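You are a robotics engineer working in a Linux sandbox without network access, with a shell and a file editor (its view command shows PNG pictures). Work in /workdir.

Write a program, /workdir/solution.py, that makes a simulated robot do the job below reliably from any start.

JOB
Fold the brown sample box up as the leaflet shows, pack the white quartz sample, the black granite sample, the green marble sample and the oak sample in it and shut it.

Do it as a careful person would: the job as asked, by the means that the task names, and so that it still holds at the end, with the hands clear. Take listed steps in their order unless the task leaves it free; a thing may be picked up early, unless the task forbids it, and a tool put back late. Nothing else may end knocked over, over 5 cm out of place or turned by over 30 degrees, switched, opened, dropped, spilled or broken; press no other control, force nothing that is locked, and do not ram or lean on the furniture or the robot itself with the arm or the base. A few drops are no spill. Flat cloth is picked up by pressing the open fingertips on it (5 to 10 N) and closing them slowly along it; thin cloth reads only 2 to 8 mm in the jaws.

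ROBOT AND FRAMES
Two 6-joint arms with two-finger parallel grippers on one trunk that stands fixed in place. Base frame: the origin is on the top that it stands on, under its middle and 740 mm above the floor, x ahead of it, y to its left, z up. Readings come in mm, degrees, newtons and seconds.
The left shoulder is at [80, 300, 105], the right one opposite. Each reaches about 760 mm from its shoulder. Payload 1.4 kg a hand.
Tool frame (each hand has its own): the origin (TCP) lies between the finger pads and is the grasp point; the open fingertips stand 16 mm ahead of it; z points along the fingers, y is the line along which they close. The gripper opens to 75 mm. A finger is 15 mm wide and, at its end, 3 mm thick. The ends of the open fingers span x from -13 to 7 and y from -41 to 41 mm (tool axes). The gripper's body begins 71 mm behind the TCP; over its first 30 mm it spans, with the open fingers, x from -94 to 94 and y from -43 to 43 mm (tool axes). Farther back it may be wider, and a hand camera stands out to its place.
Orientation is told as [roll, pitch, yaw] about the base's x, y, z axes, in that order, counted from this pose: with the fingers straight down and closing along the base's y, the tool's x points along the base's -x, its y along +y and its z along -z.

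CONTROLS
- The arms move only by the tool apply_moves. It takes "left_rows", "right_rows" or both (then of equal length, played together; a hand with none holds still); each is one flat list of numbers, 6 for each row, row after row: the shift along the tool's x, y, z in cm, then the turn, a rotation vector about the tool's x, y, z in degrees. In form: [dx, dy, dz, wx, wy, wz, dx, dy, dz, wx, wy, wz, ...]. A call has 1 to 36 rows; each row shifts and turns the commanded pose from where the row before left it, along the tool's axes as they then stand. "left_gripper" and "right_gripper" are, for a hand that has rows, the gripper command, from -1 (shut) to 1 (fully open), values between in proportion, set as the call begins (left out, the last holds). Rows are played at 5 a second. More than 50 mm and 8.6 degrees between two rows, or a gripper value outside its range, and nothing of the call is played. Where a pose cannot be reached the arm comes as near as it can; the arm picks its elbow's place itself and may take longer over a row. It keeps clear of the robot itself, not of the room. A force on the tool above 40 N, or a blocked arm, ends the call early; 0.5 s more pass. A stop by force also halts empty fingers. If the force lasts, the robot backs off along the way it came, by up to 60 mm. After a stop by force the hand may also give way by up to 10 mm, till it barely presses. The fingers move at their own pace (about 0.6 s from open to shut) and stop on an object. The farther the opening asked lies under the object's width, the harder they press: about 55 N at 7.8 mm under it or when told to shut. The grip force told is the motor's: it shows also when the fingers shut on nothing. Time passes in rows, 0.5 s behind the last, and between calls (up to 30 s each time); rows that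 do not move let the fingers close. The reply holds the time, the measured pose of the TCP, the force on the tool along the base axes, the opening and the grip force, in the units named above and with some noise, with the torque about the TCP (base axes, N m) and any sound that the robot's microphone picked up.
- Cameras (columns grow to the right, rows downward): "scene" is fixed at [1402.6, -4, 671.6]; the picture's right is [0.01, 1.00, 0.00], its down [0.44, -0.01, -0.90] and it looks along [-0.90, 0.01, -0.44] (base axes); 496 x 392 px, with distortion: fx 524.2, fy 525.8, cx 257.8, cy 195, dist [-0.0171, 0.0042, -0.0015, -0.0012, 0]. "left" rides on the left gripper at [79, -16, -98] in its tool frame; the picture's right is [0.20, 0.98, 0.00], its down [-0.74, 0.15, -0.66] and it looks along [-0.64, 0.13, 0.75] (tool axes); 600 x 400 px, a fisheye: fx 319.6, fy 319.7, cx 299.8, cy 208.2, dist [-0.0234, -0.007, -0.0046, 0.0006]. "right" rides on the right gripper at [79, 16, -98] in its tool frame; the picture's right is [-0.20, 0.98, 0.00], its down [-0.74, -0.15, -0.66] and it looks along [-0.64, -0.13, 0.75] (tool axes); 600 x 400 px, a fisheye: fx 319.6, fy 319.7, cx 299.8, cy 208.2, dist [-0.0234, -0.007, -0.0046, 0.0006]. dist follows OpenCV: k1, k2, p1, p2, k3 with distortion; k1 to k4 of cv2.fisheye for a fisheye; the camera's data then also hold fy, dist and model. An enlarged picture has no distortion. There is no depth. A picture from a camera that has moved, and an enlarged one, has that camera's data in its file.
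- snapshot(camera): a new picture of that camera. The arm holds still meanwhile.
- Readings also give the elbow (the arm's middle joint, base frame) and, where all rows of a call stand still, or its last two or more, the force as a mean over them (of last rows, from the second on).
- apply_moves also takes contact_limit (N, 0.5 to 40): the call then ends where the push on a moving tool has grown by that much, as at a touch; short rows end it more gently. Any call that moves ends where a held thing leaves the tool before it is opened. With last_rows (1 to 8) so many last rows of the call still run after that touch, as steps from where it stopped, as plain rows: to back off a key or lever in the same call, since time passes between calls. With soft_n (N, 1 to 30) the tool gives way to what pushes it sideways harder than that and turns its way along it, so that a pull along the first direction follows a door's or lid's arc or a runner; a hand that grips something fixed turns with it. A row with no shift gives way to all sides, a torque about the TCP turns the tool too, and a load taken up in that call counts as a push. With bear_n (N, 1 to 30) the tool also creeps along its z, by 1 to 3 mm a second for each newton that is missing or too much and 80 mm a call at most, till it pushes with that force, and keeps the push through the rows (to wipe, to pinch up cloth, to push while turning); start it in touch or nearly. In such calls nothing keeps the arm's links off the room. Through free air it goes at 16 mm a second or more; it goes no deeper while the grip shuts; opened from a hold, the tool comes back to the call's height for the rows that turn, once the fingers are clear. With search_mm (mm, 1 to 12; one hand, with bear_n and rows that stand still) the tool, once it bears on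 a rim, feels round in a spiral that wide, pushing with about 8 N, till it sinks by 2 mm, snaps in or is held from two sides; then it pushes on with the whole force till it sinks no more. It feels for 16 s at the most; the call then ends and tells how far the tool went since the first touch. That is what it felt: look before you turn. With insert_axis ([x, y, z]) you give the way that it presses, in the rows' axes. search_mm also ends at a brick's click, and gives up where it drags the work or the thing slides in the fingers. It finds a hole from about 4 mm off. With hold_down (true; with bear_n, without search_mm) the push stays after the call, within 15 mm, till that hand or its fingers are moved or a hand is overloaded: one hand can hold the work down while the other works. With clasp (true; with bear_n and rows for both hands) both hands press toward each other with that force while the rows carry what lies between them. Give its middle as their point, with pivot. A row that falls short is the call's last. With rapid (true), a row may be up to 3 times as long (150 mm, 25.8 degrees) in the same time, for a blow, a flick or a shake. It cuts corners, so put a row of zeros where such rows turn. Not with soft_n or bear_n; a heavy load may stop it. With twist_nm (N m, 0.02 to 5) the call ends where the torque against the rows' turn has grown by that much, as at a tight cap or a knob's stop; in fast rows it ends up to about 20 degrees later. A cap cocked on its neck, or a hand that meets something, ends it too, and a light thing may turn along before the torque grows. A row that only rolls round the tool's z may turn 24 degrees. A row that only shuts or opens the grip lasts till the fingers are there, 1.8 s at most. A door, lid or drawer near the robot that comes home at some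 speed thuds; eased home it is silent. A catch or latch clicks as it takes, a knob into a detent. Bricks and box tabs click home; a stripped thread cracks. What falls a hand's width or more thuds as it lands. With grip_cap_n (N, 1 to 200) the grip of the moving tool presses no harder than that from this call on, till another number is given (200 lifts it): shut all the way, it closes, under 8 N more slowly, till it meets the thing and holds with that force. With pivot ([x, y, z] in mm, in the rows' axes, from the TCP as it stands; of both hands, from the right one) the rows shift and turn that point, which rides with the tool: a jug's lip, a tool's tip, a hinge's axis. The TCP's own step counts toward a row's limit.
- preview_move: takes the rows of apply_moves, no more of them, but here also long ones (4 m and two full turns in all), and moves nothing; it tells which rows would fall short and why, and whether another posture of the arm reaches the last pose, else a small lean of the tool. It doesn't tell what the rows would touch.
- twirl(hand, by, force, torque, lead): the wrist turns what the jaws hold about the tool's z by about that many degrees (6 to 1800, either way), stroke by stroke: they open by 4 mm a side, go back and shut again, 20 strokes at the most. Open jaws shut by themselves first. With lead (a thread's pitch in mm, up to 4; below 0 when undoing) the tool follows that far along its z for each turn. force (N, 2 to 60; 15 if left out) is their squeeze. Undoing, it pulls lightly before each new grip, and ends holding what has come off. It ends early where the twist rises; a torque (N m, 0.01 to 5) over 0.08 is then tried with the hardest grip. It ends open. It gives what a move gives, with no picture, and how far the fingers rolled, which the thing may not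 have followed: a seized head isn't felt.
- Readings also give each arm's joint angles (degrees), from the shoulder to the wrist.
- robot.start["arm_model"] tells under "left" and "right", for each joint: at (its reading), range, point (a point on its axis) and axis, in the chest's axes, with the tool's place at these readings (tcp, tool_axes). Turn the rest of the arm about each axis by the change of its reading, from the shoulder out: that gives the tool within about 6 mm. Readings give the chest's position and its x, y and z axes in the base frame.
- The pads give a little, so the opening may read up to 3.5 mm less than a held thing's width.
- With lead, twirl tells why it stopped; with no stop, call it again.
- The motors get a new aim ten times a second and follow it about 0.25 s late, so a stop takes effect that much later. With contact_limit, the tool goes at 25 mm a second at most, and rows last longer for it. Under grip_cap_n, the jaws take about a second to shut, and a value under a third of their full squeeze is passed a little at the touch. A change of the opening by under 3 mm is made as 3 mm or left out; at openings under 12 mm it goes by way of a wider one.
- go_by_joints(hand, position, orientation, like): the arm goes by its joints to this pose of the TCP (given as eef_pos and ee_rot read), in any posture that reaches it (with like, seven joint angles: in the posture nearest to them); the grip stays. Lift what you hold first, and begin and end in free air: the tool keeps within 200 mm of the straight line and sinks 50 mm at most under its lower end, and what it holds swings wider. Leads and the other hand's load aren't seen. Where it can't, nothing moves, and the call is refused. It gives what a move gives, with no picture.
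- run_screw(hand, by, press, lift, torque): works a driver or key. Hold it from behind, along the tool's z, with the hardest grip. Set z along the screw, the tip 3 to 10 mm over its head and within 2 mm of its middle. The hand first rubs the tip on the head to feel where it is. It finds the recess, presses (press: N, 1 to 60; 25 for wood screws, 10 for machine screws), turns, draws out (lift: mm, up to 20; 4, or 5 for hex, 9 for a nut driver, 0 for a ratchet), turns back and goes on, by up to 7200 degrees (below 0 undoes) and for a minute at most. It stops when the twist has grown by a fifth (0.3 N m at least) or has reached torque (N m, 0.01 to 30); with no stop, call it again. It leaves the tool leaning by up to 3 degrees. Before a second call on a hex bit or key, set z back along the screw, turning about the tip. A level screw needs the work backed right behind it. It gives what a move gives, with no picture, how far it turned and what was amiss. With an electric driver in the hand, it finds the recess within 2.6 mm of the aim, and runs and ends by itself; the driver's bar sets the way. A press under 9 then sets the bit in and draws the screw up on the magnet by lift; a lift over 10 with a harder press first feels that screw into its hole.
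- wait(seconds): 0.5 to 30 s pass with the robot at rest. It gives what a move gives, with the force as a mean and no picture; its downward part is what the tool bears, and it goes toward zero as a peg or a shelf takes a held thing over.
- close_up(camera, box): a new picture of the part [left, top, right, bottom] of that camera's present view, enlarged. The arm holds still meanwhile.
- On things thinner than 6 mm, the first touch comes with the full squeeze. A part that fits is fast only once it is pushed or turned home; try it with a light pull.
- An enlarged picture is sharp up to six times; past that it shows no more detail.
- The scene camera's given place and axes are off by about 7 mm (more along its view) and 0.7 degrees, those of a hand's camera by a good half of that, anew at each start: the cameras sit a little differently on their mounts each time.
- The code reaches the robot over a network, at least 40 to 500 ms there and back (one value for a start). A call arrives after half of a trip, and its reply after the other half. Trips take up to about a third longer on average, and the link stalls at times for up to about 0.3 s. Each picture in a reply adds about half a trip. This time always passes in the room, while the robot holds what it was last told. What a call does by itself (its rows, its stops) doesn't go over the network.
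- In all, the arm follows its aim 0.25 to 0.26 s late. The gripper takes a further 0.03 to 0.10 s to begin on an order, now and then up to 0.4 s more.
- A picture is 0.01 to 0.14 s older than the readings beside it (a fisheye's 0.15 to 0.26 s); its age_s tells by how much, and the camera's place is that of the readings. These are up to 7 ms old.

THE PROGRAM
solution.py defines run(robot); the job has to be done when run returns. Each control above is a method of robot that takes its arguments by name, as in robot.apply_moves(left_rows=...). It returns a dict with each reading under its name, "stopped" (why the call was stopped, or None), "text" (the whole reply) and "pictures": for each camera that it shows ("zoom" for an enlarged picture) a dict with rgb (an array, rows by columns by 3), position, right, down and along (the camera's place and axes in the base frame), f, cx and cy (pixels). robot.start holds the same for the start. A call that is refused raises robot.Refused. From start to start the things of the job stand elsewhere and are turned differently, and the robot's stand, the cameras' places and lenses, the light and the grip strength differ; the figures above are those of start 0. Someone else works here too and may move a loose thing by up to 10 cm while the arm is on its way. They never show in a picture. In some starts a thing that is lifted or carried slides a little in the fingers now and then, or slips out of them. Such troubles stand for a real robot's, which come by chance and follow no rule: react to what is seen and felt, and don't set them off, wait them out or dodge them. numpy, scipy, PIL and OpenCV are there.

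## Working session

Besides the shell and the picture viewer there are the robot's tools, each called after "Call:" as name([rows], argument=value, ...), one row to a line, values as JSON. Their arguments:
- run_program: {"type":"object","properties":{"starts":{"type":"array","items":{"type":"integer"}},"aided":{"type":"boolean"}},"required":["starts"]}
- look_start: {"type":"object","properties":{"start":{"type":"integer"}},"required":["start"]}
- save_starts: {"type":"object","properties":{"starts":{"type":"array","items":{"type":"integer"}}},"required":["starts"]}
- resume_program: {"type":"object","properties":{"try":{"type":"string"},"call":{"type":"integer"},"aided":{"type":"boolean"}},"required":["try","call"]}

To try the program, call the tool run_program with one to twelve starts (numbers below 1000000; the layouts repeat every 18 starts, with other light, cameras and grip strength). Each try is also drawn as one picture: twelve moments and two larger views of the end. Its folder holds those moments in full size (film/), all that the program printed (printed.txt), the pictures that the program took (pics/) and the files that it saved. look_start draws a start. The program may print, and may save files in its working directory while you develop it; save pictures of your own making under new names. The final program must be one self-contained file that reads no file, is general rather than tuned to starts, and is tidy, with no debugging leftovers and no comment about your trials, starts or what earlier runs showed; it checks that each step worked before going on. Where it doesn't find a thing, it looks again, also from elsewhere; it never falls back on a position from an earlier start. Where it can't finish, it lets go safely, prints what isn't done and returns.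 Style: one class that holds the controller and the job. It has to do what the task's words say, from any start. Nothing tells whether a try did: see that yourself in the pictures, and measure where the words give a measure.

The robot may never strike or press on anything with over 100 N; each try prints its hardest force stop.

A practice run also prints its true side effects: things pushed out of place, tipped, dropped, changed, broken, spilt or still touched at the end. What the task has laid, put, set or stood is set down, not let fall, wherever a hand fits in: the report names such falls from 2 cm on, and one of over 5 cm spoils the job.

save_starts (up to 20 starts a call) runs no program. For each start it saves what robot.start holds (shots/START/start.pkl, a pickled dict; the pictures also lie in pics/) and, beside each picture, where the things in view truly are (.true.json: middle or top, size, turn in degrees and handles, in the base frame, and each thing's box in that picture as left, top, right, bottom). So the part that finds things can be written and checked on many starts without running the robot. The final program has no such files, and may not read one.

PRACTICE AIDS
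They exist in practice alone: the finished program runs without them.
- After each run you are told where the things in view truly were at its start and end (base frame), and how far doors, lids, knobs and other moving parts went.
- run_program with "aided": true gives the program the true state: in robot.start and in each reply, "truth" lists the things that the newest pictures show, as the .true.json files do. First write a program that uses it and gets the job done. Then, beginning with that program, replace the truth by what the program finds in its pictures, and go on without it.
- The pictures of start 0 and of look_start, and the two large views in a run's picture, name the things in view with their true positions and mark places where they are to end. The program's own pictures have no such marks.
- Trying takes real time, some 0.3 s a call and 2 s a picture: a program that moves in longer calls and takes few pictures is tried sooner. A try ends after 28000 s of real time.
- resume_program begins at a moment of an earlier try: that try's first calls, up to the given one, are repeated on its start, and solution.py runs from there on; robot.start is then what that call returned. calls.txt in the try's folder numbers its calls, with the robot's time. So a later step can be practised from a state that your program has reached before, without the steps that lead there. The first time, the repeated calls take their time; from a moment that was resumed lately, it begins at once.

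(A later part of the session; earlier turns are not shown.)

```bash
cd /workdir/dev; cat p2.py p3.py xp.py p1.py
```

```text
def hold(d,g,xy,lean_az=None,lean=25,head=None):
    P=d.W(*xy,2); a=d.az(g,P); la=a+180 if lean_az is None else lean_az
    return Aim(P,tool(a if head is None else d.heading(g,P,head),lean,la))
up=lambda a,z:Aim(a.tip+z*UP,a.axes)
def side(d,h,g,sx,end=112,F=15,ln=4.5,w=40,L=47.8):
    d.boxframe(); o=d.W(sx*76.5,0,0); az=d.yaw+90-90*sx; u=toward(az); head=d.heading(h,o,az+90)
    sg=np.sign(tool(head)[:,1]@u); e=np.zeros(3)
    def A(r,z,lean,fd=0,fz=0): return by_finger(o+e+u*r+z*UP,tool(head,lean,az),sg*w/2,fd*u+fz*UP)
    G=hold(d,g,(-sx*25,0),az+180,25,az+90); P=G.tip
    def pad(): p,R=d.pose(h); b=p+R[:,1]*sg*d.op(h)/2-o; return b@u,b[2]
    def rep(t):
        d.rep(t,end=''); print(' pad %.1f %.1f op %.1f F'%(*pad(),d.op(h)),d.felt(h)@d.B,'hold',(d.pose(g)[0]-P)@d.B)
    d.swing(**{h:A(L+7,70,ln),g:up(G,70)},grip={h:w,g:0})
    E=d.land(**{h:A(L+7,0,ln),g:G}); e=E[h]*UP; P=P+E[g]
    H=lambda f=0,fz=15:Aim(P,G.axes,-fz*UP+u*f/2)
    d.move(**{g:[H(0,4),H()]})
    def arc(th,f,lean):
        c,s=cs(th); T=min(5.3,th/3.8)
        d.move(**{h:A((L-4)*c+1.5*s,min((L-2)*s,38),lean,-f*c-T*s,-f*s+T*c),g:H(f*c+T*s)},mm=4); rep(f'th{th}')
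    d.move(**{h:[A(L+7,0,ln,0,-3),A(L-2,0,ln,-7,-4),A(L-4,0,ln,-F,-6)],g:[H(),H(5),H(F)]},newton=3); rep('load')
    arc(15,F,ln-5); arc(33,F,ln-11)
    d.move(**{h:[A(L-4,12,0,-3),A(L+7,12,ln)],g:H()},mm=8); rep('let')
    ln=10
    d.move(**{h:A(L+7,-3,ln)},mm=6)
    d.move(**{h:[A(L+7,0,ln,0,-2),A(L-2,0,ln,-6,-2),A(L-4,0,ln,-11,-2)],g:[H(),H(5),H(11)]},newton=3); rep('load')
    for th,f in ((25,11),(45,8),(60,5)): arc(th,f,ln-th/6)
    w=16; d.move(**{h:d.aim[h]._replace(tip=d.aim[h].tip+12*u)},grip={h:w},mm=6); arc(75,2,0)
    z=36; r=z/np.tan(np.radians(end))+1.6-2; k=r
    for i in range(3):
        d.move(**{h:A(k,z,0,-6,-2)},mm=5); rep('over'); err=pad()[0]-r
        if err<1: break
        k-=err
    d.move(**{h:[A(6,z,0),A(6,90,0),A(40,90,0)],g:[H(),H(0,0),Aim(P+80*UP,G.axes)]},mm=15); rep('off')
def press(d,g,G,f=12):
    d.swing(**{g:up(G,80)},grip={g:0}); P=G.tip+d.land(**{g:G})[g]; d.move(**{g:[Aim(P,G.axes,-4*UP),Aim(P,G.axes,-f*UP)]})
def release(d,g): a=d.aim[g]; d.move(**{g:[up(a,0),up(a,90)]})
def ear(d,h,sx,sy,w=55,shut=24,z=30,r=36,T=1.5,th0=-30):
    d.boxframe(); o=d.W(sx*76.5,sy*73.2,z); R=tool(d.heading(h,o,d.yaw+90)); ex,ey=d.B[:,0]*sx,d.B[:,1]*sy
    lead=6+18*(R[:,0]@ey>0); sg=-np.sign(R[:,1]@ex)
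    def A(x,y,w,f=np.zeros(3),dz=0): return by_finger(o+ex*x+ey*(y+lead)+dz*UP,R,sg*w/2,f)
    def arc(th): c,s=cs(th); return A(12-(r+4)*s,r*c+1.5,w,-T*(ex*c+ey*s)*np.clip(th/30,0,1))
    def rep(t):
        p=d.pose(h)[0]+R[:,1]*sg*d.op(h)/2-o; d.rep(t,end=''); print(' finger %.0f %.0f op %.0f'%(p@ex,p@ey-lead,d.op(h)),d.felt(h)@d.B)
    d.swing(**{h:up(arc(th0),50)},grip={h:w})
    d.move(**{h:[arc(th) for th in range(th0,136,15)]},mm=10); rep('sweep')
    d.move(**{h:A(2-shut,-36,shut)},grip={h:shut},mm=10,hold=2); rep('pinch')
    d.move(**{h:[A(-26,-25,45),A(-26,-25,45,dz=50)]},grip={h:45},mm=12); rep('off')
def again(d,h,g,sx,plan):
    d.boxframe(); o=d.W(sx*76.5,0,0); az=d.yaw+90-90*sx; u=toward(az); head=d.heading(h,o,az+90)
    def A(r,z,fd=0,fz=0): return Aim(o+u*r+z*UP,tool(head,8,az),fd*u+fz*UP)
    G=hold(d,g,(-sx*35,0),az+180,25,az+90); P=G.tip
    def rep(t): d.rep(t,h)
    d.swing(**{h:A(45,80),g:up(G,80)},grip={h:0,g:0})
    P=P+d.land(**{g:G})[g]; d.move(**{g:[Aim(P,G.axes,-4*UP),Aim(P,G.axes,-12*UP)]})
    for pts,t in plan:
        d.move(**{h:[A(45,60),A(45,33)]})
        for p in pts: d.move(**{h:A(*p)},mm=10); rep('push')
        if t: d.note(d.robot.wait(seconds=t)); rep('held')
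        d.move(**{h:[A(pts[-1][0],40),A(20,60),A(45,70)]}); rep('off')
    d.move(**{g:[Aim(P,G.axes),Aim(P+80*UP,G.axes)]})
def front(d,h,g,F=13,w=40):
    d.boxframe(); o=d.W(0,-76.5,0); az=d.yaw-90; u=toward(az); head=d.heading(h,o,az+90)
    sg=np.sign(tool(head)[:,1]@u); e=np.zeros(3); L=47.5; r0=51.5
    def A(r,z,lean,fd=0,fz=0,k=1): return by_finger(o+e+u*r+z*UP,tool(head,lean,az),k*sg*w/2,fd*u+fz*UP)
    G=hold(d,g,(0,25),d.yaw+60,28,az+90); P=G.tip
    def pad(k=1): p,R=d.pose(h); b=p+R[:,1]*k*sg*d.op(h)/2-o; return b@u,b[2]
    def rep(t,k=1):
        d.rep(t,end=''); print(' pad %.1f %.1f op %.1f F'%(*pad(k),d.op(h)),d.felt(h)@d.B)
    ln=4.5
    d.swing(**{h:A(r0+L+7,70,ln),g:up(G,80)},grip={h:w,g:0})
    E=d.land(**{h:A(r0+L+7,0,ln),g:G}); e=E[h]*UP; P=P+E[g]
    H=lambda f=0,fz=15:Aim(P,G.axes,-fz*UP+u*f/2)
    d.move(**{g:[H(0,4),H()]})
    def arc(th,f,lean):
        c,s=cs(th); T=min(5.3,th/7.5)
        d.move(**{h:A(r0+(L-4)*c+1.5*s,(L-2)*s,lean,-f*c-T*s,-f*s+T*c),g:H(f*c+T*s)},mm=4); rep(f'th{th}')
    d.move(**{h:[A(r0+L+7,0,ln,0,-3),A(r0+L-2,0,ln,-7,-4)],g:[H(),H(5)]},newton=3); rep('edge')
    d.move(**{h:[A(r0+L-4,0,ln,-F,-6)],g:[H(F)]},newton=3); rep('load')
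    arc(20,F,ln-6); arc(45,F,ln-14)
    d.move(**{h:[A(r0+L-4,14,0,-2),A(r0+L+7,14,ln)],g:H()},mm=8); rep('let')
    d.move(**{h:A(r0+L+7,-3,10)},mm=6)
    d.move(**{h:[A(r0+L+7,0,10,0,-2),A(r0+L-2,0,10,-5,-2)],g:[H(),H(5)]},newton=3); rep('load')
    for th,f in ((15,5),(30,4),(50,2.5),(70,1.5),(100,0)):
        c,s=cs(th); T=2.2 if th<40 else 1.5
        d.move(**{h:A(94*c,min(94*s,80),10-th/10,-f*c-T*s,-f*s+T*c),g:H(f)},mm=8); rep(f'up{th}')
    d.move(**{h:[A(70,85,0)],g:H()},mm=15); rep('free'); d.zoom(o,130)
    d.move(**{h:[A(85,100,0)]})
    d.mark('frontup')
def roll(d,h,w=50):
    d.boxframe(); o=d.W(0,-76.5,0); az=d.yaw-90; u=toward(az); R=tool(d.heading(h,o,az+90)); sg=np.sign(R[:,1]@u); o=o+R[:,0]*12
    def A(r,z,w,fd=0,fz=0): return by_finger(o+u*r+z*UP,R,-sg*w/2,fd*u+fz*UP)
    def rep(t):
        p,Q=d.pose(h); b=p-Q[:,1]*sg*d.op(h)/2-o; d.rep(t,end=''); print(' in %.1f %.1f op %.1f F'%(b@u,b[2],d.op(h)),d.felt(h)@d.B)
    d.move(**{h:[A(-10,105,w),A(50,105,w),A(45,75,w)]},grip={h:w})
    for r,z,fd,fz in ((15,76,-1,0),(-5,74,-1,-1),(-20,64,-1,-2),(-30,52,-1,-4),(-31,42,0,-4)):
        d.move(**{h:A(r,z,w,fd,fz)},mm=6); rep('roll')
    d.zoom(o,100)
    d.move(**{h:A(-29,38,34,0,-4)},grip={h:34},mm=5); rep('back')
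    d.move(**{h:A(-29,25,34,0,-4)},mm=5); rep('down')
    d.move(**{h:A(-22,18,24,0,-2)},grip={h:24},mm=5); rep('down'); d.zoom(o,100)
    d.move(**{h:A(-9,16,10)},grip={h:9},mm=5,hold=2); rep('pinch')
    d.move(**{h:A(-6,16,5)},grip={h:4},mm=5,hold=2); rep('pinch')
    d.move(**{h:[A(-18,16,30),A(-18,90,30)]},grip={h:30},mm=8); rep('off'); d.zoom(o,100)
def roll2(d,h,w=46):
    d.boxframe(); o=d.W(0,-76.5,0); az=d.yaw-90; u=toward(az); R=tool(d.heading(h,o,az+90)); sg=np.sign(R[:,1]@u); o=o+R[:,0]*12
    def A(r,z,w,fd=0,fz=0): return by_finger(o+u*r+z*UP,R,-sg*w/2,fd*u+fz*UP)
    def rep(t):
        p,Q=d.pose(h); b=p-Q[:,1]*sg*d.op(h)/2-o; d.rep(t,end=''); print(' in %.1f %.1f op %.1f F'%(b@u,b[2],d.op(h)),d.felt(h)@d.B)
    d.move(**{h:[A(-10,105,w),A(50,105,w),A(45,78,w)]},grip={h:w})
    for r,z,fd,fz in ((12,78,-1,0),(-8,76,-1,-1),(-24,66,-1,-2),(-34,54,0,-4),(-37,44,1,-6),(-37,34,1,-7),(-37,24,1,-5)):
        d.move(**{h:A(r,z,w,fd,fz)},mm=6); rep('roll')
    d.move(**{h:A(-26,18,30,0,-2)},grip={h:30},mm=5); rep('down')
    d.move(**{h:A(-16,16,18,0,0)},grip={h:18},mm=5); rep('down'); d.mark('half')
    d.move(**{h:A(-29,4,32,0,-4)},grip={h:32},mm=5); rep('slide')
    d.move(**{h:A(-29,6,32,0,0)},mm=5); rep('slide')
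    for w in (24,18,13,9,4):
        d.move(**{h:A(2-max(w,9),6,max(w,9))},grip={h:w},mm=5,hold=2); rep('pinch'); print(d.r[h+'_finger_force'])
    d.zoom(o,100)
    d.move(**{h:[A(-14,10,24),A(-14,90,24)]},grip={h:24},mm=8); rep('off'); d.zoom(o,100)
def click(d,h,g):
    d.boxframe(); o=d.W(0,-76.5,0); az=d.yaw-90; u=toward(az); R=tool(d.heading(h,o,az+90)); sg=np.sign(R[:,1]@u); o=o+R[:,0]*12
    def A(r,z,w,fd=0,fz=0): return by_finger(o+u*r+z*UP,R,-sg*w/2,fd*u+fz*UP)
    def rep(t):
        p,Q=d.pose(h); b=p-Q[:,1]*sg*d.op(h)/2-o; d.rep(t,end=''); print(' in %.1f %.1f op %.1f F'%(b@u,b[2],d.op(h)),d.felt(h)@d.B,d.r[h+'_finger_force'])
    d.move(**{h:A(-29,4,32,0,-4)},grip={h:32},mm=5); rep('slide')
    d.move(**{h:A(-29,8,32,0,0)},mm=5); rep('slide')
    for w in (26,22,19,16,12):
        d.grip(h,w); rep('pinch'); 
    print(d.r['text'][:1500])
    d.move(**{h:A(-10,16,12)},mm=5); rep('up'); d.mark('snapped')
    d.grip(h,6); rep('grip')
    for f in (5,10,15,20,25):
        d.move(**{h:A(-8,14,9,0,-f)},mm=5); rep('push')
    d.move(**{h:A(-8,14,9)},mm=5); d.grip(h,16); rep('open'); d.grip(h,30); rep('open');
    d.move(**{h:[A(-18,14,30),A(-18,90,30)]},mm=8); rep('off'); d.zoom(o,100)
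STATE=None
class X(Arm):
    """exploration: known calibration, box pose from truth"""
    hide=()
    def __init__(s,robot):
        Arm.__init__(s,robot)
        s.offset={'left':np.array([-1.1,0.9,-0.9,0.3,2.5,0.2]),'right':np.array([-1.6,1.4,-1.0,1.9,0.3,-2.6])}
        if STATE:
            st=pickle.loads(bytes.fromhex(STATE)); s.__dict__.update(st); s.note(robot.start); s.ncall-=1
        else:
            s.scene={k:v for k,v in robot.start['pictures']['scene'].items() if k!='rgb'}; s.sync()
        s.boxframe()
    def boxframe(s):
        b=s.things['box']; s.B=turn(UP,b['yaw']); s.b=np.array(b['centre'][:2]+[0.]); s.yaw=b['yaw']
    def W(s,x,y,z): return s.b+s.B@[x,y,z]
    def mark(s,tag):
        print('MARK',tag,s.ncall)
        open(f'state_{s.ncall}.txt','w').write(pickle.dumps({'aim':{h:tuple(a) for h,a in s.aim.items()},**{k:getattr(s,k) for k in ('sent','things','scene','ncall')}}).hex())
    def zoom(s,P,half=130):
        c=s.scene; d=np.asarray(P)-c['position']; z=d@c['along']; u=c['cx']+c['f']*(d@c['right'])/z; v=c['cy']+c['f']*(d@c['down'])/z; k=half*c['f']/z
        return s.note(s.robot.close_up(camera='scene',box=[float(max(0,u-k)),float(max(0,v-k*.79)),float(min(496,u+k)),float(min(392,v+k*.79))]))
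    def snap(s,h): return s.note(s.robot.snapshot(camera=h))
    def rep(s,tag,*hands,end='\n'):
        b=s.things['box']
        ab=lambda k:''.join(w[0] for w in k.split()).upper() if k not in('lid','lid flap') else k[-4:].strip()
        snd=[l for l in s.r['text'].split('\n') if 'click' in l or 'thud' in l or 'sound' in l]
        f=lambda v:','.join(f'{x:.1f}' for x in v)
        print(f"{tag:7s}{s.r['time_s']:.0f}s",*[f"{h[0]} {f((s.pose(h)[0]-s.b)@s.B)} e{f((s.pose(h)[0]-s.aim[h].tip)@s.B)} F{f(s.felt(h)@s.B)} op{s.op(h):.0f} |" for h in hands],' '.join(f"{ab(k)}={v['now']:.0f}" for k,v in s.things.items() if 'now' in v and abs(v['now'])>1.5 and ab(k) not in s.hide),'|',*[int(v) for v in b['centre']],int(b['yaw']),b['tilt'],*snd,end=end)
    def hinge(s,xy,out,head):
        """frame of a crease: point xy and outward azimuth out in box axes; the hand heads along out+head"""
        o=s.W(*xy,0); az=s.yaw+out; u=toward(az)
        def pose(d,z,lean,fd=0,fz=0,along=0):
            return Aim(o+u*d+z*UP+toward(az+90)*along,tool(az+head,lean,az),u*fd+fz*UP)
        return pose
    def az(s,h,p): return np.degrees(np.arctan2(p[1]-SHOULDER_Y[h],p[0]-60))
    def drag(s,pts,to,yaw,f=7):
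        s.boxframe(); b0,y0=s.b.copy(),s.yaw
        def at(h,t,z,fz=0):
            p=b0+t*(np.r_[to,0]-b0)+turn(UP,y0+t*(yaw-y0))@[*pts[h],z]; a=s.az(h,p)
            v=np.r_[to,0]-b0+np.radians(yaw-y0)*np.cross(UP,p-b0-t*(np.r_[to,0]-b0)); v*=0.5*(0<t<=1)/np.linalg.norm(v)
            return Aim(p,tool(a,15,a+180),fz*(v-UP))
        s.swing(**{h:at(h,0,40) for h in pts},grip={h:0 for h in pts})
        s.move(**{h:[at(h,0,8),at(h,0,2,f)] for h in pts},mm=15)
        s.move(**{h:[at(h,t,2,f) for t in np.linspace(0,1,8)] for h in pts},mm=15); s.rep('drag',*pts)
        s.move(**{h:[at(h,1,2),at(h,1,60)] for h in pts}); s.boxframe()
    def park(s,h,**kw):
        y=SHOULDER_Y[h]; return s.swing(**{h:Aim(np.array([300,y*1.1,150.]),tool(0))},**kw)
    def heading(s,h,p,axis):
        a=s.az(h,p); return a+((axis-a+90)%180-90)
    def land(s,deep=5,**aims):
        up=lambda a,z:Aim(a.tip+z*UP,a.axes)
        s.move(**{h:up(a,8) for h,a in aims.items()})
        s.move(**{h:up(a,-deep) for h,a in aims.items()},mm=5)
        return {h:s.pose(h)[0]-a.tip for h,a in aims.items()}
_init=X.__init__
def _i(s,robot):
    _init(s,robot); s.aim={h:Aim(*a) for h,a in s.aim.items()}
X.__init__=_i
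cs=lambda a:(np.cos(np.radians(a)),np.sin(np.radians(a)))
def pinch(d,h,xy,out,L,cap,N,ths,z0=2.3,tilt=-3,gap=5):
    d.boxframe(); o=d.W(*xy,0); az=d.yaw+out; u=toward(az); head=d.heading(h,o,az+90)
    sg=np.sign(tool(head)[:,1]@u); D=75-L-gap; e=np.zeros(3)
    def A(lean,w,z,f): return by_finger(o+e-u*D+z*UP,tool(head,lean,az+180),-sg*w/2,-f*UP)
    def rep(t):
        p,R=d.pose(h); y=R[:,1]*sg*d.op(h)/2; a,b=p-y-o,p+y-o
        d.rep(t,end=''); print(' in %.1f %.1f out %.1f %.1f op %.1f g %.0f F'%(a@u,a[2],b@u,b[2],d.op(h),d.r[h+'_finger_force']),np.array(d.r[h+'_wrist_force'])@d.B)
    d.swing(**{h:A(tilt,75,50,0)},grip={h:75},grip_cap_n=cap)
    e=d.land(**{h:A(tilt,75,z0,0)})[h]; rep('land')
    d.move(**{h:[A(tilt,75,z0,3),A(tilt,75,z0,N)]},newton=6); rep('press')
    d.move(**{h:A(tilt,D+L,z0,N)},grip={h:0},hold=4); rep('pinch')
    for th in ths:
        c,s=cs(th); x,z=D+L*c,L*s
        d.move(**{h:A(np.degrees(np.arctan2(z,x)),np.hypot(x,z),z0,N)},deg=3); rep(f'th{th}')
    d.zoom(o,100)
    lean=np.degrees(np.arctan2(z,x))
    d.move(**{h:A(lean,np.hypot(x,z),z0+3,0)},newton=8)
    d.move(**{h:[A(lean,75,z0+12,0),A(lean/2,75,z0+50,0),A(0,75,z0+80,0)]},grip={h:75}); rep('off')
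def two(d,h,g,xy,out,L,F,ths,ln=5,far=120):
    d.boxframe(); o=d.W(*xy,0); az=d.yaw+out; u=toward(az); head=d.heading(h,o,az+90)
    sg=np.sign(tool(head)[:,1]@u); e=np.zeros(3)
    def A(r,z,lean,fd=0,fz=0): return by_finger(o+e+u*r+z*UP,tool(head,lean,az),sg*37.5,fd*u+fz*UP)
    P=o-u*far+2*UP; a=d.az(g,P); G=Aim(P,tool(a,25,a+180))
    def rep(t):
        p,R=d.pose(h); b=p+R[:,1]*sg*d.op(h)/2-o
        d.rep(t,end=''); print(' pad %.1f %.1f op %.1f F'%(b@u,b[2],d.op(h)),d.felt(h)@d.B,np.array(d.r[h+'_wrist_force'])@d.B,'hold',(d.pose(g)[0]-P)@d.B,np.array(d.r[g+'_wrist_force'])@d.B)
    d.swing(**{h:A(L+5,50,ln),g:Aim(P+50*UP,G.axes)},grip={h:75,g:0},grip_cap_n=200)
    E=d.land(**{h:A(L+5,0,ln),g:G}); rep('land'); e=E[h]*UP; P=P+E[g]
    d.move(**{h:[A(L+5,0,ln,0,-4),A(L+5,0,ln,0,-4),A(L-2,0,ln,-7,-4)],g:[Aim(P,G.axes,-4*UP),Aim(P,G.axes,-15*UP),Aim(P,G.axes,-15*UP)]},newton=4); rep('edge')
    p,R=d.pose(h); e=e+u*((p+R[:,1]*sg*37.5-o)@u-L+2)
    d.move(**{h:A(L-2,0,ln,-F,-4),g:Aim(P,G.axes,-15*UP+u*F/3)},newton=3); rep('load')
    for th in ths:
        c,s=cs(th); T=min(5.3,th/3.8)
        d.move(**{h:A((L-2)*c,L*s,ln-th/3,-F*c-T*s,-F*s+T*c)},mm=4); rep(f'th{th}')
    d.zoom(o,100)
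    c,s=cs(th-15)
    d.move(**{h:[A(L*c,L*s,ln-th/3,-2,0),A(L+12,L*s,0),A(L+12,80,0)],g:[Aim(P,G.axes,-15*UP),Aim(P,G.axes),Aim(P+60*UP,G.axes)]}); rep('off')
```

```bash
cd /workdir/dev; cat vis.py cal.py util.py mock.py mk.sh res.sh sheet.py
```

```text
from scipy.optimize import least_squares
from scipy import ndimage as ni
def project(cam,P):
    d=np.asarray(P,float)-np.asarray(cam['position'])
    x=d@np.asarray(cam['right']); y=d@np.asarray(cam['down']); z=d@np.asarray(cam['along'])
    f=cam['f']; fy=cam.get('fy',f); m=cam.get('model')
    if m=='fisheye':
        r=np.hypot(x,y)+1e-9; t=np.arctan2(r,z); k=cam['dist']; t2=t*t
        td=t*(1+t2*(k[0]+t2*(k[1]+t2*(k[2]+t2*k[3])))); a=x/r*td; b=y/r*td; bad=t>1.1
    else:
        zz=np.maximum(z,1e-3); a=x/zz; b=y/zz; bad=(z<=1)|(a*a+b*b>2)
        if m=='radial':
            k=cam['dist']; r2=a*a+b*b; s=1+r2*(k[0]+r2*(k[1]+r2*k[4]))
            a,b=a*s+2*k[2]*a*b+k[3]*(r2+2*a*a), b*s+k[2]*(r2+2*b*b)+2*k[3]*a*b
    return np.stack([np.where(bad,-1e4,cam['cx']+f*a),np.where(bad,-1e4,cam['cy']+fy*b)],-1)
def moved(cam,x,piv):
    c=dict(cam); R=Ro.from_rotvec(np.radians(x[3:6])).as_matrix()
    c['position']=piv+R@(cam['position']-piv)+x[:3]
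    for k in('right','down','along'): c[k]=R@cam[k]
    return c
HALF_OUT=[[(0,-175.5),(23,-175.5)],[(26,-178.7),(58,-178.7)],[(61,-175.5),(71.7,-175.5),(71.7,-133)],[(79,-131.7),(111,-131.7),(122.3,-113),(122.3,-75)],[(124.3,-72),(124.3,72)],[(122.5,75),(122.5,110),(113,129.3),(80,129.3)],
 [(84,134),(101,152),(111,176),(111,245),(72,259)],[(66,269),(55,307),(0,307)]]
HALF_CREASE=[[(76.5,-70),(76.5,70)],[(0,76.5),(72,76.5)],[(80,73.2),(120,73.2)],[(80,-73.2),(120,-73.2)],[(0,124.5),(68,124.5)],[(71.8,137),(71.8,255)],[(0,267.7),(64,267.7)],[(0,-76.5),(22,-76.5)],
 [(77.3,78),(77.3,122)],[(77.1,-78),(77.1,-122)],[(26,-69.3),(58,-69.3)],[(0,-124.5),(72,-124.5)],[(0,-131.2),(72,-131.2)]]
def flat_points(step=9):
    P=[];T=[];K=[];I=[];n=0
    for kind,ls in ((0,HALF_OUT),(1,HALF_CREASE)):
        for l in ls:
            for a,c in zip(l,l[1:]):
                a=np.array(a,float);c=np.array(c,float);L=np.linalg.norm(c-a);m=max(1,round(L/step))
                for sx in (1,-1):
                    for t in (np.arange(m)+.5)/m:
                        P.append([*((a+(c-a)*t)*[sx,1]),3]); T.append([*((c-a)/L*[sx,1]),0]); K.append(kind); I.append(n)
                n+=1
    return np.array(P),np.array(T),np.array(K),np.array(I)
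def responses(cam):
    """oriented edge and dark-line strength, 12 directions"""
    rgb=cam['rgb'].astype(np.float32); lg=np.log(rgb+12)
    ch=np.stack([lg.mean(-1),2.5*(lg[...,0]-lg[...,2])/2,4*(lg[...,1]-(lg[...,0]*.7+lg[...,2]*.3))],-1).astype(np.float32)
    E=[];Rg=[]
    y,x=np.mgrid[-9:10,-9:10]
    for a in np.arange(12)*np.pi/12:
        n=x*np.cos(a)+y*np.sin(a); t=-x*np.sin(a)+y*np.cos(a)
        k1=n*np.exp(-n*n/2/1.1**2-t*t/2/3.5**2); k1/=abs(k1).sum()/2
        g=np.exp(-n*n/2/1.8**2-t*t/2/3.5**2); k2=(n*n/1.8**2-1)*g; k2-=g*k2.sum()/g.sum(); k2/=abs(k2).sum()/2
        E.append(np.linalg.norm(cv2.filter2D(ch,-1,k1.astype(np.float32)),axis=-1)); Rg.append(cv2.filter2D(ch[...,0],-1,k2.astype(np.float32)))
    v=rgb.max(-1); dark=(v<0.42*np.percentile(v,75)).astype(np.uint8)
    dark=cv2.dilate(cv2.morphologyEx(dark,cv2.MORPH_OPEN,np.ones((8,8))),np.ones((13,13)))
    return np.array([E,np.maximum(Rg,0)]),dark
def fit_pose(cam,P,T,K,piv,sig=(6,3),coarse=True,resp=None):
    F,dark=resp or responses(cam); H,Wd=dark.shape
    S=F/(F+np.array([.09,.035],np.float32)[:,None,None,None]); S=S*S
    def look(x):
        c=moved(cam,x,piv); uv=project(c,P); t=project(c,P+T)-uv; n=np.stack([-t[:,1],t[:,0]],1); n/=np.linalg.norm(n,axis=1)[:,None]+1e-9
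        return uv,n,np.round(np.arctan2(n[:,1],n[:,0])/np.pi*12).astype(int)%12
    def inside(uv): return (uv[...,0]>3)&(uv[...,0]<Wd-4)&(uv[...,1]>3)&(uv[...,1]<H-4)
    def idx(uv): return np.round(uv[...,1]).astype(int).clip(0,H-1),np.round(uv[...,0]).astype(int).clip(0,Wd-1)
    sg=np.repeat(sig,3).astype(float)
    def refine(x,ranges):
        for rng in ranges:
            uv,n,o=look(x); s=np.arange(-rng,rng+.1,.5); q=uv[:,None]+n[:,None]*s[None,:,None]
            v,u=idx(q); ok=inside(q).all(1)&(dark[idx(uv)]==0)
            r=ni.map_coordinates(S.reshape(24,H,Wd),[np.broadcast_to((K*12+o)[:,None],v.shape),q[...,1],q[...,0]],order=1)*(1-dark[v,u])
            k=(r*np.exp(-.5*(s/rng/1.2)**2)).argmax(1); w=r[np.arange(len(k)),k]*ok*(k>0)*(k<len(s)-1); tgt=uv+n*s[k][:,None]
            m=w>.06
            if m.sum()<6: return x,0,0,np.zeros((6,6))
            Pm,tm,nm,wm=P[m],tgt[m],n[m],np.sqrt(w[m])
            for it in range(4):
                e=lambda x:((project(moved(cam,x,piv),Pm)-tm)*nm).sum(1).clip(-50,50)
                e0=e(x); J=np.stack([(e(x+.01*d)-e0)/.01 for d in np.eye(6)],1)
                ww=wm**2/(1+(e0/max(1,rng/4))**2)**1.5
                x=x-np.linalg.solve((J.T*ww)@J+np.diag(1/sg**2),(J.T*ww)@e0+x/sg**2)
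        good=(w[m]*np.exp(-.5*(e(x)/1.0)**2)).sum()
        return x,good-.5*((x/sg)**2).sum(),good/max(1,ok.sum()),(J.T*ww)@J
    starts=[np.zeros(6)]
    if coarse:
        rs=np.random.RandomState(0); X=rs.randn(6000,6)*sg*1.1
        uv,n,o=look(np.zeros(6)); ok=inside(uv); J=np.stack([(look(d*.1)[0]-uv)/.1 for d in np.eye(6)],-1)[ok]
        Sb=np.array([[cv2.GaussianBlur(cv2.dilate(a,np.ones((5,5))),(0,0),2) for a in b] for b in S]); Sb=(Sb-Sb.mean(1,keepdims=True)*.7)*(1-dark)
        q=uv[ok]+np.einsum('pij,nj->npi',J,X); v,u=idx(q); sc=(Sb[K[ok],o[ok],v,u]*inside(q)).sum(1)
        starts+=list(X[np.argsort(-sc)[:8]])
    out=max((refine(x,(10,6,4)) for x in starts),key=lambda r:r[1])
    return refine(out[0],(4,3,3))
def overlay(cam,P,K=None,sc=1):
    im=cv2.resize(cam['rgb'],None,fx=sc,fy=sc,interpolation=cv2.INTER_CUBIC)
    for i,(u,v) in enumerate(project(cam,P)):
        if u>0: cv2.circle(im,(int(((u+.5)*sc-.5)*8),int(((v+.5)*sc-.5)*8)),8,(0,0,255) if K is None or K[i]==0 else (255,0,0),-1,shift=3)
    return im
def warp(cam,P,img=None):
    uv=project(cam,P).astype(np.float32)
    return cv2.remap(cam['rgb'] if img is None else img,uv[...,0],uv[...,1],cv2.INTER_LINEAR)
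def mount_shift(cam,p,R,opening):
    """shift (tool axes) of the camera's place that puts the fingertips where the picture shows them"""
    tips=[];seen=[]
    for sy in (-1,1):
        y0=sy*(opening/2+1.5); zs=np.arange(-20,42,.25); ys=np.arange(-18,18,.25)+y0
        Z,Y=np.meshgrid(zs,ys,indexing='ij'); Q=np.stack([0*Y+7,Y,Z],-1)@R.T+p
        g=cv2.GaussianBlur(warp(cam,Q).astype(np.float32).mean(-1),(0,0),1)
        lo,hi=np.percentile(g[:20],8),np.median(g[-40:])
        if hi<1.7*lo: return None
        n,lab=cv2.connectedComponents((g<(lo+hi)/2).astype(np.uint8)); m=lab==np.bincount(lab[:5][lab[:5]>0]).argmax()
        top=np.nonzero(m.sum(1)>=6)[0].max()
        if top>len(zs)-8 or m[top-12].sum()>40: return None
        tips.append(np.array([7,y0,16.5])@R.T+p); seen.append(project(cam,np.array([7,ys[m[top-5]].mean(),zs[top]])@R.T+p))
    res=lambda s:np.r_[(project(dict(cam,position=cam['position']+R@s),np.array(tips))-seen).ravel()/.6,s/3]
    return least_squares(res,np.zeros(3)).x
class Cal(Dev):
    """commands and poses in the true frame"""
    def __init__(s,robot):
        s.x=np.zeros(15); s.C=np.diag(np.r_[[1.5,1,1,1.5,2,2.5]*2,1,1,.5]**2); s.mount={h:None for h in SY}
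        s.robot=robot; s.r=robot.start; s.things={}; s.note(robot.start); s.raw={h:s.read(h) for h in SY}; s.calls=0
    def off(s,h): return s.x[:6] if h=='left' else s.x[6:12]
    def read(s,h): return Dev.pose(s,h)
    def true(s,h,p,R,off=None): return fk(h,ik(h,p,R)+(s.off(h) if off is None else off))
    def toraw(s,h,p,R):
        q=ik(h,p,R)
        if q is None: raise RuntimeError(f'unreachable {h} {p}')
        return fk(h,q-s.off(h))
    def pose(s,h): return s.true(h,*s.read(h))
    @property
    def cmd(s): return {h:s.true(h,*s.raw[h]) for h in SY}
    def sync(s):
        for h in SY:
            p,R=s.read(h); s.note(s.robot.go_by_joints(hand=h,position=[float(v) for v in p+[0,0,10]],orientation=[float(v) for v in to_rpy(R)])); s.raw[h]=(p+[0,0,10],R)
    def move(s,left=None,right=None,mm=30,deg=7,grip=None,hold=0,**kw):
        ways={h:[s.toraw(h,*x) for x in s.steps(h,w if isinstance(w,list) else [w],mm,deg)] for h,w in (('left',left),('right',right)) if w is not None}
        n=max(len(w) for w in ways.values())+hold
        for h,w in ways.items():
            w+=[w[-1]]*(n-len(w)); m=min(margin(h,*x) for x in w)
            if m<0: print('UNREACHABLE',h,m,[ik(h,*x) for x in w if margin(h,*x)<0][:1])
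        for a in range(0,n,36):
            args={}
            for h,w in ways.items():
                p,R=s.raw[h]; rows=[]
                for q,Q in w[a:a+36]:
                    rows+=list(R.T@(q-p)/10)+list(rotvec(R.T@Q)); p,R=q,Q
                args[h+'_rows']=[round(float(v),4) for v in rows]; s.raw[h]=(p,R)
                if grip and h in grip: args[h+'_gripper']=float(grip[h]/37.5-1)
            r=s.note(s.robot.apply_moves(**args,**kw))
            if 'short' in r['text']: print([l for l in r['text'].split('\n') if 'short' in l])
            if r['stopped']:
                for h in ways: s.raw[h]=s.read(h)
                break
        return r
    def jmove(s,h,p,R,**kw):
        a,b=ik(h,*s.cmd[h]),ik(h,p,R); n=int(max(abs(b-a))/4)+1; p0=s.cmd[h][0]
        return s.move(**{h:[(p0+(p-p0)*k/n,fk(h,a+(b-a)*k/n)[1]) for k in range(1,n+1)]},**kw)
    def boxframe(s):
        b=s.things['box']; s.x[12:]=[*b['centre'][:2],b['yaw']]
    @property
    def yaw(s): return s.x[14]
    @property
    def B(s): return rot('z',s.x[14])
    @property
    def b(s): return np.r_[s.x[12:14],0]
    def camera(s,h,pic,x=None):
        p,R=s.read(h); pt,Rt=s.true(h,p,R); D=Rt@R.T; m=s.mount[h] if s.mount[h] is not None else np.zeros(3)
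        return dict(pic,position=pt+D@(pic['position']-p)+Rt@m,**{k:D@pic[k] for k in ('right','down','along')})
    def calibrate(s,h,poses):
        shots=[]
        for p,R in poses:
            s.jmove(h,p,R,hold=1); r=s.snap(h); shots.append((r['pictures'][h],s.r))
        pic=dict(shots[-1][0],rgb=np.max([a['rgb'] for a,b in shots],0))
        s.mount[h]=mount_shift(pic,*s.read(h),s.r[h+'_opening']); print('mount',s.mount[h])
        for k,(pic,r) in enumerate(shots):
            s.r=r; s.see(h,wide=k==0,pic=pic)
    def see(s,h,keep=None,wide=False,pic=None):
        pic=pic or s.snap(h)['pictures'][h]
        P,T,K,I=flat_points()
        if keep is not None: m=keep(P); P,T,K=P[m],T[m],K[m]
        cam=s.camera(h,pic); p,R=s.pose(h); q=ik(h,*s.read(h))
        x,sc,fr,H=fit_pose(cam,P@s.B.T+s.b,T@s.B.T,K,p,sig=(7,3) if wide else (4,1.5))
        def pred(y):
            pp,RR=fk(h,q+(y[:6] if h=='left' else y[6:12])); Z=s.B@rot('z',y[14]).T
            return np.r_[Z@(pp-np.r_[y[12:14],0])+s.b-p,rotvec(Z@RR@R.T)]
        J=np.stack([pred(s.x+.01*e)/.01 for e in np.eye(15)],1)
        N=np.linalg.inv(H/4+np.eye(6)*1e-4)+np.diag([.7,.7,.7,.3,.3,.3])**2
        G=s.C@J.T@np.linalg.inv(J@s.C@J.T+N); s.x=s.x+G@x; s.C=s.C-G@J@s.C
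        print('see',h,x,round(sc),round(fr,2),'off',s.off(h),'box',s.x[12:])
    def loc(s,h,off=TIP,tag=''):
        p,R=s.pose(h); c,C=s.cmd[h]
        print(tag,h[0],'t',s.r['time_s'],'tip',(p+R@off-s.b)@s.B,'cmd',(c+C@off-s.b)@s.B,'drot',rotvec(R@C.T)@s.B,'F',np.array(s.r[h+'_wrist_force'])@s.B,'op',s.r[h+'_opening'])
    def angles(s,tag=''): print('   ',tag,{k:round(v['now']) for k,v in s.things.items() if 'now' in v and abs(v['now'])>0.5},'box',s.things['box']['centre'],s.things['box']['yaw'],s.things['box']['tilt'])
import numpy as np, cv2, json, pickle
def project(cam,P):
    P=np.asarray(P,float); d=P-np.asarray(cam['position'])
    x=d@np.asarray(cam['right']); y=d@np.asarray(cam['down']); z=d@np.asarray(cam['along'])
    f=cam['f']; fy=cam.get('fy',f); m=cam.get('model')
    if m=='fisheye':
        r=np.hypot(x,y)+1e-9; t=np.arctan2(r,z); k=cam['dist']; t2=t*t
        td=t*(1+t2*(k[0]+t2*(k[1]+t2*(k[2]+t2*k[3])))); a=x/r*td; b=y/r*td
        bad=t>1.25
    else:
        zz=np.maximum(z,1e-3); a=x/zz; b=y/zz; bad=(z<=1)|(a*a+b*b>2)
        if m=='radial':
            k=cam['dist']; r2=a*a+b*b; s=1+r2*(k[0]+r2*(k[1]+r2*k[4]))
            a,b=a*s+2*k[2]*a*b+k[3]*(r2+2*a*a), b*s+k[2]*(r2+2*b*b)+2*k[3]*a*b
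    u=np.where(bad,-1e4,cam['cx']+f*a); v=np.where(bad,-1e4,cam['cy']+fy*b)
    return np.stack([u,v],-1)
def warp(cam,P):
    uv=project(cam,P).astype(np.float32)
    return cv2.remap(cam['rgb'],uv[...,0],uv[...,1],cv2.INTER_CUBIC)
def start(i): return pickle.load(open(f'/workdir/shots/{i}/start.pkl','rb'))
def truth(i):
    th={}
    for c in ['scene','left','right']:
        for t in json.load(open(f'/workdir/shots/{i}/pics/000_{c}.true.json'))['things']: th[t['name']]=t
    return th
def loadpic(path):
    from PIL import Image
    c=json.load(open(path[:-4]+'.json')); c['rgb']=np.array(Image.open(path).convert('RGB')); return c
# dry run of solution.py on a perfect robot (no physics)
import sys,pickle,json,copy,numpy as np,os,io,contextlib
from scipy.spatial.transform import Rotation as Ro
D=np.diag([-1.,1,-1])
class M:
    class Refused(Exception): pass
    def __init__(s,n):
        s.start=pickle.load(open(f'/workdir/shots/{n}/start.pkl','rb')); s.r={k:v for k,v in s.start.items() if k!='pictures'}; s.r['text']=''; s.r['stopped']=None
    def out(s): return copy.deepcopy(s.r)
    def go_by_joints(s,hand,position,orientation): s.r[hand+'_eef_pos']=position; s.r[hand+'_ee_rot']=orientation; return s.out()
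    def apply_moves(s,**k):
        for h in('left','right'):
            if h+'_gripper' in k: s.r[h+'_opening']=(k[h+'_gripper']+1)*37.5; assert h+'_rows' in k
            if h+'_rows' in k:
                p=np.array(s.r[h+'_eef_pos'],float); R=Ro.from_euler('xyz',s.r[h+'_ee_rot'],degrees=True).as_matrix()@D
                for w in np.reshape(k[h+'_rows'],(-1,6)):
                    assert np.linalg.norm(w[:3])<5 and np.linalg.norm(w[3:])<8.6
                    p=p+R@w[:3]*10; R=R@Ro.from_rotvec(np.radians(w[3:])).as_matrix()
                s.r[h+'_eef_pos']=list(p); s.r[h+'_ee_rot']=list(Ro.from_matrix(R@D).as_euler('xyz',degrees=True))
        return s.out()
    def close_up(s,**k): return s.out()
    snapshot=wait=close_up
os.makedirs('/tmp/mock',exist_ok=True); os.chdir('/tmp/mock')
g={}; exec(compile(open('/workdir/solution.py').read(),'solution.py','exec'),g)
m=M(6); g['MOCK']=True
if g.get('STATE'):
    st=pickle.loads(bytes.fromhex(g['STATE']))
    for h,(p,R) in st['sent'].items(): m.go_by_joints(h,list(p-R@g['TIP']),list(Ro.from_matrix(R@D).as_euler('xyz',degrees=True)))
    m.start=m.out()
g['Y'].rep=lambda *a,**k:None
g[sys.argv[1] if len(sys.argv)>1 else 'run'](m)
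#!/bin/bash
cd /workdir/dev; cat ../src/[a-x]_*.py "$@" > ../solution.py; python3 -m py_compile ../solution.py
#!/bin/bash
cd /workdir/dev; run=$(ls -d ../runs/$1* | tail -1); n=$2; shift; shift
cat ../src/[a-x]_*.py "$@" > ../solution.py; echo "STATE='$(cat $run/state_$n.txt)'" >> ../solution.py; python3 -m py_compile ../solution.py; basename $run
import sys,glob
from PIL import Image,ImageDraw
run=sorted(glob.glob('/workdir/runs/'+sys.argv[1]+'*'))[-1]
pat=sys.argv[2] if len(sys.argv)>2 else ''
fs=[f for f in sorted(glob.glob(run+'/pics/*.png')) if '000_' not in f and any(p in f.split('/')[-1] for p in pat.split(','))]
sl=sys.argv[3] if len(sys.argv)>3 else ':'
fs=eval('fs['+sl+']')
cols=int(sys.argv[4]) if len(sys.argv)>4 else 3
w=1500//cols; h=int(w*0.72)
W=Image.new('RGB',(w*cols,h*((len(fs)+cols-1)//cols)))
for k,f in enumerate(fs):
    i=Image.open(f).convert('RGB'); s=min(w/i.width,h/i.height); i=i.resize((int(i.width*s),int(i.height*s)),Image.LANCZOS)
    ImageDraw.Draw(i).text((3,3),f.split('/')[-1][:-4],fill=(255,255,0)); W.paste(i,(w*(k%cols),h*(k//cols)))
W.save('/workdir/pics/tmp.png'); print(len(fs))
```

```bash
cd /workdir; ls runs | tr '\n' ' '; echo; for r in 024 029 031; do echo == $r; cat runs/$r*/printed.txt | cut -c1-220 | tail -45; done; cat dev/e13.py dev/e14.py dev/e15.py dev/e16.py dev/e17.py dev/e18.py dev/e19.py dev/e20.py
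```

```text
002_start14 003_start13 003_start2 004_start1 005_start6 006_start6 007_start14 008_start1 009_start1 009_start11 010_start6 011_start6 012_start6 013_start6 014_start6 015_start6 016_start6 017_start6 018_start6 019_start6 020_start6 021_start6 022_start6 023_start6 024_start6 025_start6 026_start6 027_start6 028_start6 029_start6 030_start6 031_start6 032_start6 033_start6 034_start6 035_start6 036_start6 037_start6 038_start6 039_start6 040_start6 041_start6 042_start6 043_start6 044_start6 045_start6 046_start6 047_start6 048_start6 049_start6 050_start6 051_start6 052_start6 053_start6 054_start6 055_start6 056_start6 057_start6 058_start6 059_start6 
== 024
drag   9s l 83.4,54.8,5.4 e-3.0,-1.2,3.4 F2.8,-1.9,-8.8 op0 | r 33.4,-140.3,2.2 e-2.6,1.3,0.2 F3.4,-2.3,-7.5 op0 |  | 279 -59 2 74 0
MARK placed 7
Traceback (most recent call last):
  File "solution.py", line 223, in run
    pinch(d,'left',(-76.5,0),180,47.8,15,26,(10,20,30,45,60))
    ~~~~~^^^^^^^^^^^^^^^^^^^^^^^^^^^^^^^^^^^^^^^^^^^^^^^^^^^^
  File "solution.py", line 208, in pinch
    d.swing(**{h:A(tilt,75,50,0)},grip={h:75},grip_cap_n=cap)
    ~~~~~~~^^^^^^^^^^^^^^^^^^^^^^^^^^^^^^^^^^^^^^^^^^^^^^^^^^
  File "solution.py", line 145, in swing
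    n = 1 + int(max(max(abs(b - a).max() / 6, np.linalg.norm(ends[h].tip - s.aim[h].tip) / 40) for h, (a, b) in q.items()))
                ~~~^^^^^^^^^^^^^^^^^^^^^^^^^^^^^^^^^^^^^^^^^^^^^^^^^^^^^^^^^^^^^^^^^^^^^^^^^^^^^^^^^^^^^^^^^^^^^^^^^^^^^^^
  File "solution.py", line 145, in <genexpr>
    n = 1 + int(max(max(abs(b - a).max() / 6, np.linalg.norm(ends[h].tip - s.aim[h].tip) / 40) for h, (a, b) in q.items()))
                            ~~^~~
TypeError: unsupported operand type(s) for -: 'NoneType' and 'float'
== 029
load   22s  | 281 -57 2 74 0 pad 40.9 -1.2 op 41.2 F [-15.3  -0.4  -6. ] hold [-0.3 -0.1 -1.2]
th15   23s RS=11 | 280 -60 2 74 0 pad 37.4 8.8 op 41.5 F [-14.3  -0.3   0.7] hold [-2.  -0.3 -1.1]
th33   24s RS=21 | 280 -60 2 74 0 pad 34.9 16.1 op 41.2 F [-14.9  -0.5  -0.6] hold [-2.1 -0.3 -1.1]
let    26s RS=6 | 280 -60 2 74 0 pad 55.6 8.4 op 40.0 F [ 0.1 -0.1  1.1] hold [-4.3  1.1 -2.1]
load   29s RS=6 | 280 -60 2 74 0 pad 38.5 -0.2 op 40.9 F [-10.3  -0.4  -2.5] hold [-2.9  0.1 -1.5]
th25   31s RS=26 | 280 -60 2 74 0 pad 34.1 16.4 op 40.9 F [-10.7  -0.3   1. ] hold [-2.9 -0.  -1.6]
th45   32s RS=56 | 280 -60 2 74 0 pad 19.7 35.0 op 40.6 F [-7.8 -0.4 -3.4] hold [-3.2  0.2 -1.7]
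th60   34s RS=68 | 280 -60 2 74 0 pad 12.4 39.2 op 40.3 F [-5.5 -0.3 -2.7] hold [-3.4  0.2 -1.8]
th75   36s RS=86 | 280 -60 2 74 0 pad -1.9 35.9 op 16.7 F [-2.7 -0.2  0.1] hold [-3.6  0.2 -1.8]
over   38s RS=120 | 280 -60 2 74 0 pad -23.1 32.3 op 16.7 F [-4.4 -0.2 -0.8] hold [-3.6  0.2 -1.8]
off    41s RS=60 | 280 -60 2 74 0 pad 42.1 86.2 op 16.4 F [-0.4  0.   1. ] hold [-1.3  0.3 78.4]
load   49s RS=60 | 280 -60 2 74 0 pad 45.2 -0.6 op 41.5 F [15.8  0.5 -5.5] hold [-1.   1.  -1.6]
th15   50s LS=11 RS=59 | 281 -54 2 74 0 pad 38.4 8.6 op 41.5 F [14.   0.5  2.8] hold [ 1.5  1.1 -1.4]
th33   52s LS=28 RS=59 | 283 -51 2 75 0 pad 29.3 21.4 op 41.2 F [14.1  0.2 -1.3] hold [ 3.9  0.9 -1.5]
let    54s LS=9 RS=59 | 283 -50 2 75 0 pad 55.2 13.1 op 40.0 F [ 0.3  0.1 -1.1] hold [ 6.6  0.  -2.7]
load   56s LS=8 RS=59 | 283 -50 2 75 0 pad 35.3 1.0 op 40.9 F [ 9.6  0.3 -1.3] hold [ 4.5  0.5 -1.8]
th25   58s LS=35 RS=59 | 283 -50 2 75 0 pad 27.8 22.5 op 40.9 F [10.4  0.4 -0.8] hold [ 4.4  0.5 -1.7]
th45   60s LS=59 RS=59 | 283 -50 2 75 0 pad 14.4 35.4 op 40.6 F [ 7.  -0.  -2.6] hold [ 5.   0.3 -2. ]
th60   61s LS=69 RS=59 | 283 -50 2 75 0 pad 7.5 39.0 op 40.3 F [ 4.8 -0.1 -1.6] hold [ 5.2  0.2 -2.1]
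th75   63s LS=83 RS=59 | 283 -50 2 75 0 pad -3.6 40.0 op 16.7 F [ 3.  -0.1 -0.6] hold [ 5.4  0.1 -2.2]
over   65s LS=120 RS=59 | 283 -50 2 75 0 pad -29.9 35.2 op 16.7 F [ 3.4  0.  -0.1] hold [ 5.4  0.1 -2.2]
off    68s LS=60 RS=59 | 282 -51 2 75 0 pad 41.0 89.0 op 16.4 F [ 0.  -0.1  0.9] hold [ 1.8 -1.8 76.7]
MARK sides 42
== 031
push   77s l 75.2,1.1,38.6 e8.7,1.1,2.6 F-1.9,0.2,-1.8 op0 | LS=60 RS=95 | 283 -50 2 75 0
push   78s l 51.0,1.4,31.0 e-0.5,1.4,-1.0 F-3.8,-0.2,-1.5 op0 | LS=60 RS=132 | 283 -50 2 75 0
held   87s l 50.8,1.5,30.7 e-0.7,1.5,-1.3 F-3.8,-0.2,-1.3 op0 | LS=60 RS=132 | 283 -50 2 75 0
off    88s l 122.9,-2.4,68.8 e1.4,-2.4,-1.2 F-0.3,0.3,0.4 op0 | LS=60 RS=78 | 283 -50 2 75 0
push   98s r -77.1,1.5,35.2 e-10.6,1.5,-0.8 F1.9,0.3,-1.1 op0 | LS=94 RS=78 | 283 -50 2 75 0
push   99s r -52.6,1.9,27.9 e-4.1,1.9,-2.1 F4.3,0.1,-1.0 op0 | LS=134 RS=78 | 283 -50 2 75 0
held   108s r -52.1,2.0,27.8 e-3.6,2.0,-2.2 F4.2,0.1,-0.8 op0 | LS=134 RS=78 | 283 -49 2 75 0
off    110s r -124.0,0.1,69.8 e-2.5,0.1,-0.2 F0.4,0.1,-0.2 op0 | LS=79 RS=78 | 283 -49 2 75 0
MARK sides 62
sweep  126s LFE=129 LS=83 RS=72 | 277 -45 2 74 0 finger -11 -19 op 55 [ 0.   2.1 -0.4]
pinch  128s LFE=140 LS=88 RS=72 | 277 -45 2 74 0 finger -19 -28 op 24 [ 0.7  1.4 -0.3]
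off    130s LFE=74 LS=72 RS=72 | 277 -45 2 74 0 finger -26 -25 op 45 [-0.  -0.1  1.1]
sweep  137s LFE=74 LS=86 RS=72 LBE=124 | 277 -45 2 74 0 finger -29 -28 op 55 [-2.2 -0.6 -2.4]
pinch  138s LFE=74 LS=92 RS=72 LBE=142 | 277 -45 2 74 0 finger -24 -33 op 24 [-0.3 -0.6 -1.1]
off    140s LFE=74 LS=75 RS=72 LBE=75 | 277 -45 2 74 0 finger -25 -23 op 45 [-0.1 -0.4  0.9]
LIMIT left [-32.   50.9  37.   90.7  -4.8 -17.7]
LIMIT left [-31.6  60.   19.7 100.   -2.5 -16.9]
LIMIT left [-31.6  55.7  30.5  93.5  -2.5 -16.9]
LIMIT left [-31.6  53.9  36.3  89.5  -2.5 -16.9]
sweep  161s LFE=73 LS=76 RFE=150 RS=76 LBE=75 | 278 -44 2 74 0 finger -13 -27 op 55 [0.5 0.6 0.5]
pinch  162s LFE=73 LS=76 RFE=151 RS=83 LBE=75 | 278 -44 2 74 0 finger -19 -31 op 24 [-0.6  0.5 -0.5]
off    164s LFE=73 LS=76 RFE=82 RS=69 LBE=75 | 278 -44 2 74 0 finger -25 -24 op 45 [-0.3  0.2 -0.8]
sweep  172s LFE=71 LS=76 RFE=82 RS=81 LBE=75 RBE=107 | 280 -44 2 73 0 finger -31 -31 op 55 [ 2.6 -0.5 -4.9]
pinch  174s LFE=71 LS=76 RFE=82 RS=87 LBE=75 RBE=133 | 280 -44 2 73 0 finger -20 -32 op 24 [-0.5 -0.5 -2.5]
off    176s LFE=71 LS=76 RFE=82 RS=76 LBE=75 RBE=69 | 280 -44 2 73 0 finger -27 -25 op 45 [ 0.5 -0.3  1. ]
MARK ears 93
def run(robot):
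    d=X(robot)
    two(d,'left','right',(76.5,0),0,47.8,13,(6,12,20,30,42))
    d.park('left')
    pinch(d,'right',(-76.5,0),180,47.8,12,20,(10,20,30,42))
    d.park('right'); d.mark('lifted'); d.zoom(d.b,200)
def run(robot):
    d=X(robot)
    side(d,'left','right',1); d.zoom(d.b,200)
    side(d,'right','left',-1); d.mark('sides'); d.zoom(d.b,200)
def run(robot):
    d=X(robot)
    again(d,'left','right',1,[([(-10,36),(-25,32,-4,-2),(-31,25,-4,-6),(-34,20,-5,-9),(-35,18,-6,-13)],8)])
    again(d,'right','left',-1,[([(-10,36),(-28,30,-4,-2),(-35,22,-4,-7),(-37,18,-5,-10)],8)]); d.mark('sides'); d.zoom(d.b,150)
def run(robot):
    d=X(robot)
    front(d,'right','left')
    roll(d,'right'); d.mark('rolled')
def run(robot):
    d=X(robot)
    for h,g,sx,th0 in (('right','left',-1,-45),('left','right',1,-60)):
        d.park(g); d.boxframe(); press(d,g,hold(d,g,(-sx*35,0),d.yaw+90+90*sx,30,d.yaw+90))
        for sy in (-1,1): ear(d,h,sx,sy,th0=th0)
        d.park(h); release(d,g)
    d.park(g); d.mark('ears'); d.zoom(d.b,150)
    front(d,'right','left')
    roll(d,'right'); d.mark('rolled')
def run(robot):
    d=X(robot)
    click(d,"right","left"); d.mark('rolled')
def run(robot):
    d=X(robot); d.hide=('LFE','RFE','IW','WT','FW')
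    fold(d,'right','left',(-71.8,205),180,39.2,(58,195),OVER,hlean=30); d.mark('lw')
    fold(d,'left','right',(71.8,205),0,39.2,(-58,175),OVER,hlean=25); d.mark('rw'); d.zoom(d.W(0,200,0),150)
def run(robot):
    d=X(robot); d.hide=('LFE','RFE','IW','WT','LS','RS')
    d.park('right'); take(d,'left',35); p=[*d.b[:2],d.yaw,0,0]
    q=[345,-70,102,0,0]; slide(d,'left',p,q,35); d.move(left=d.aim['left']._replace(push=-6*UP))
    for sx in (-1,1): ear(d,'right',sx,1,shut=13,th0=45)
    d.park('right'); d.mark('ears')
    for t in (20,40,60,75,40,0):
        p,q=q,[345,-70,102,t,-2*(t>0)]; slide(d,'left',p,q,35,3)
    p,q=q,[335,-60,128,0,0]; slide(d,'left',p,q,35); d.mark('raised'); d.zoom(d.W(0,100,50),220)
    wing(d,'right',-1); wing(d,'right',1); d.mark('wings'); d.zoom(d.W(0,100,50),220)
```

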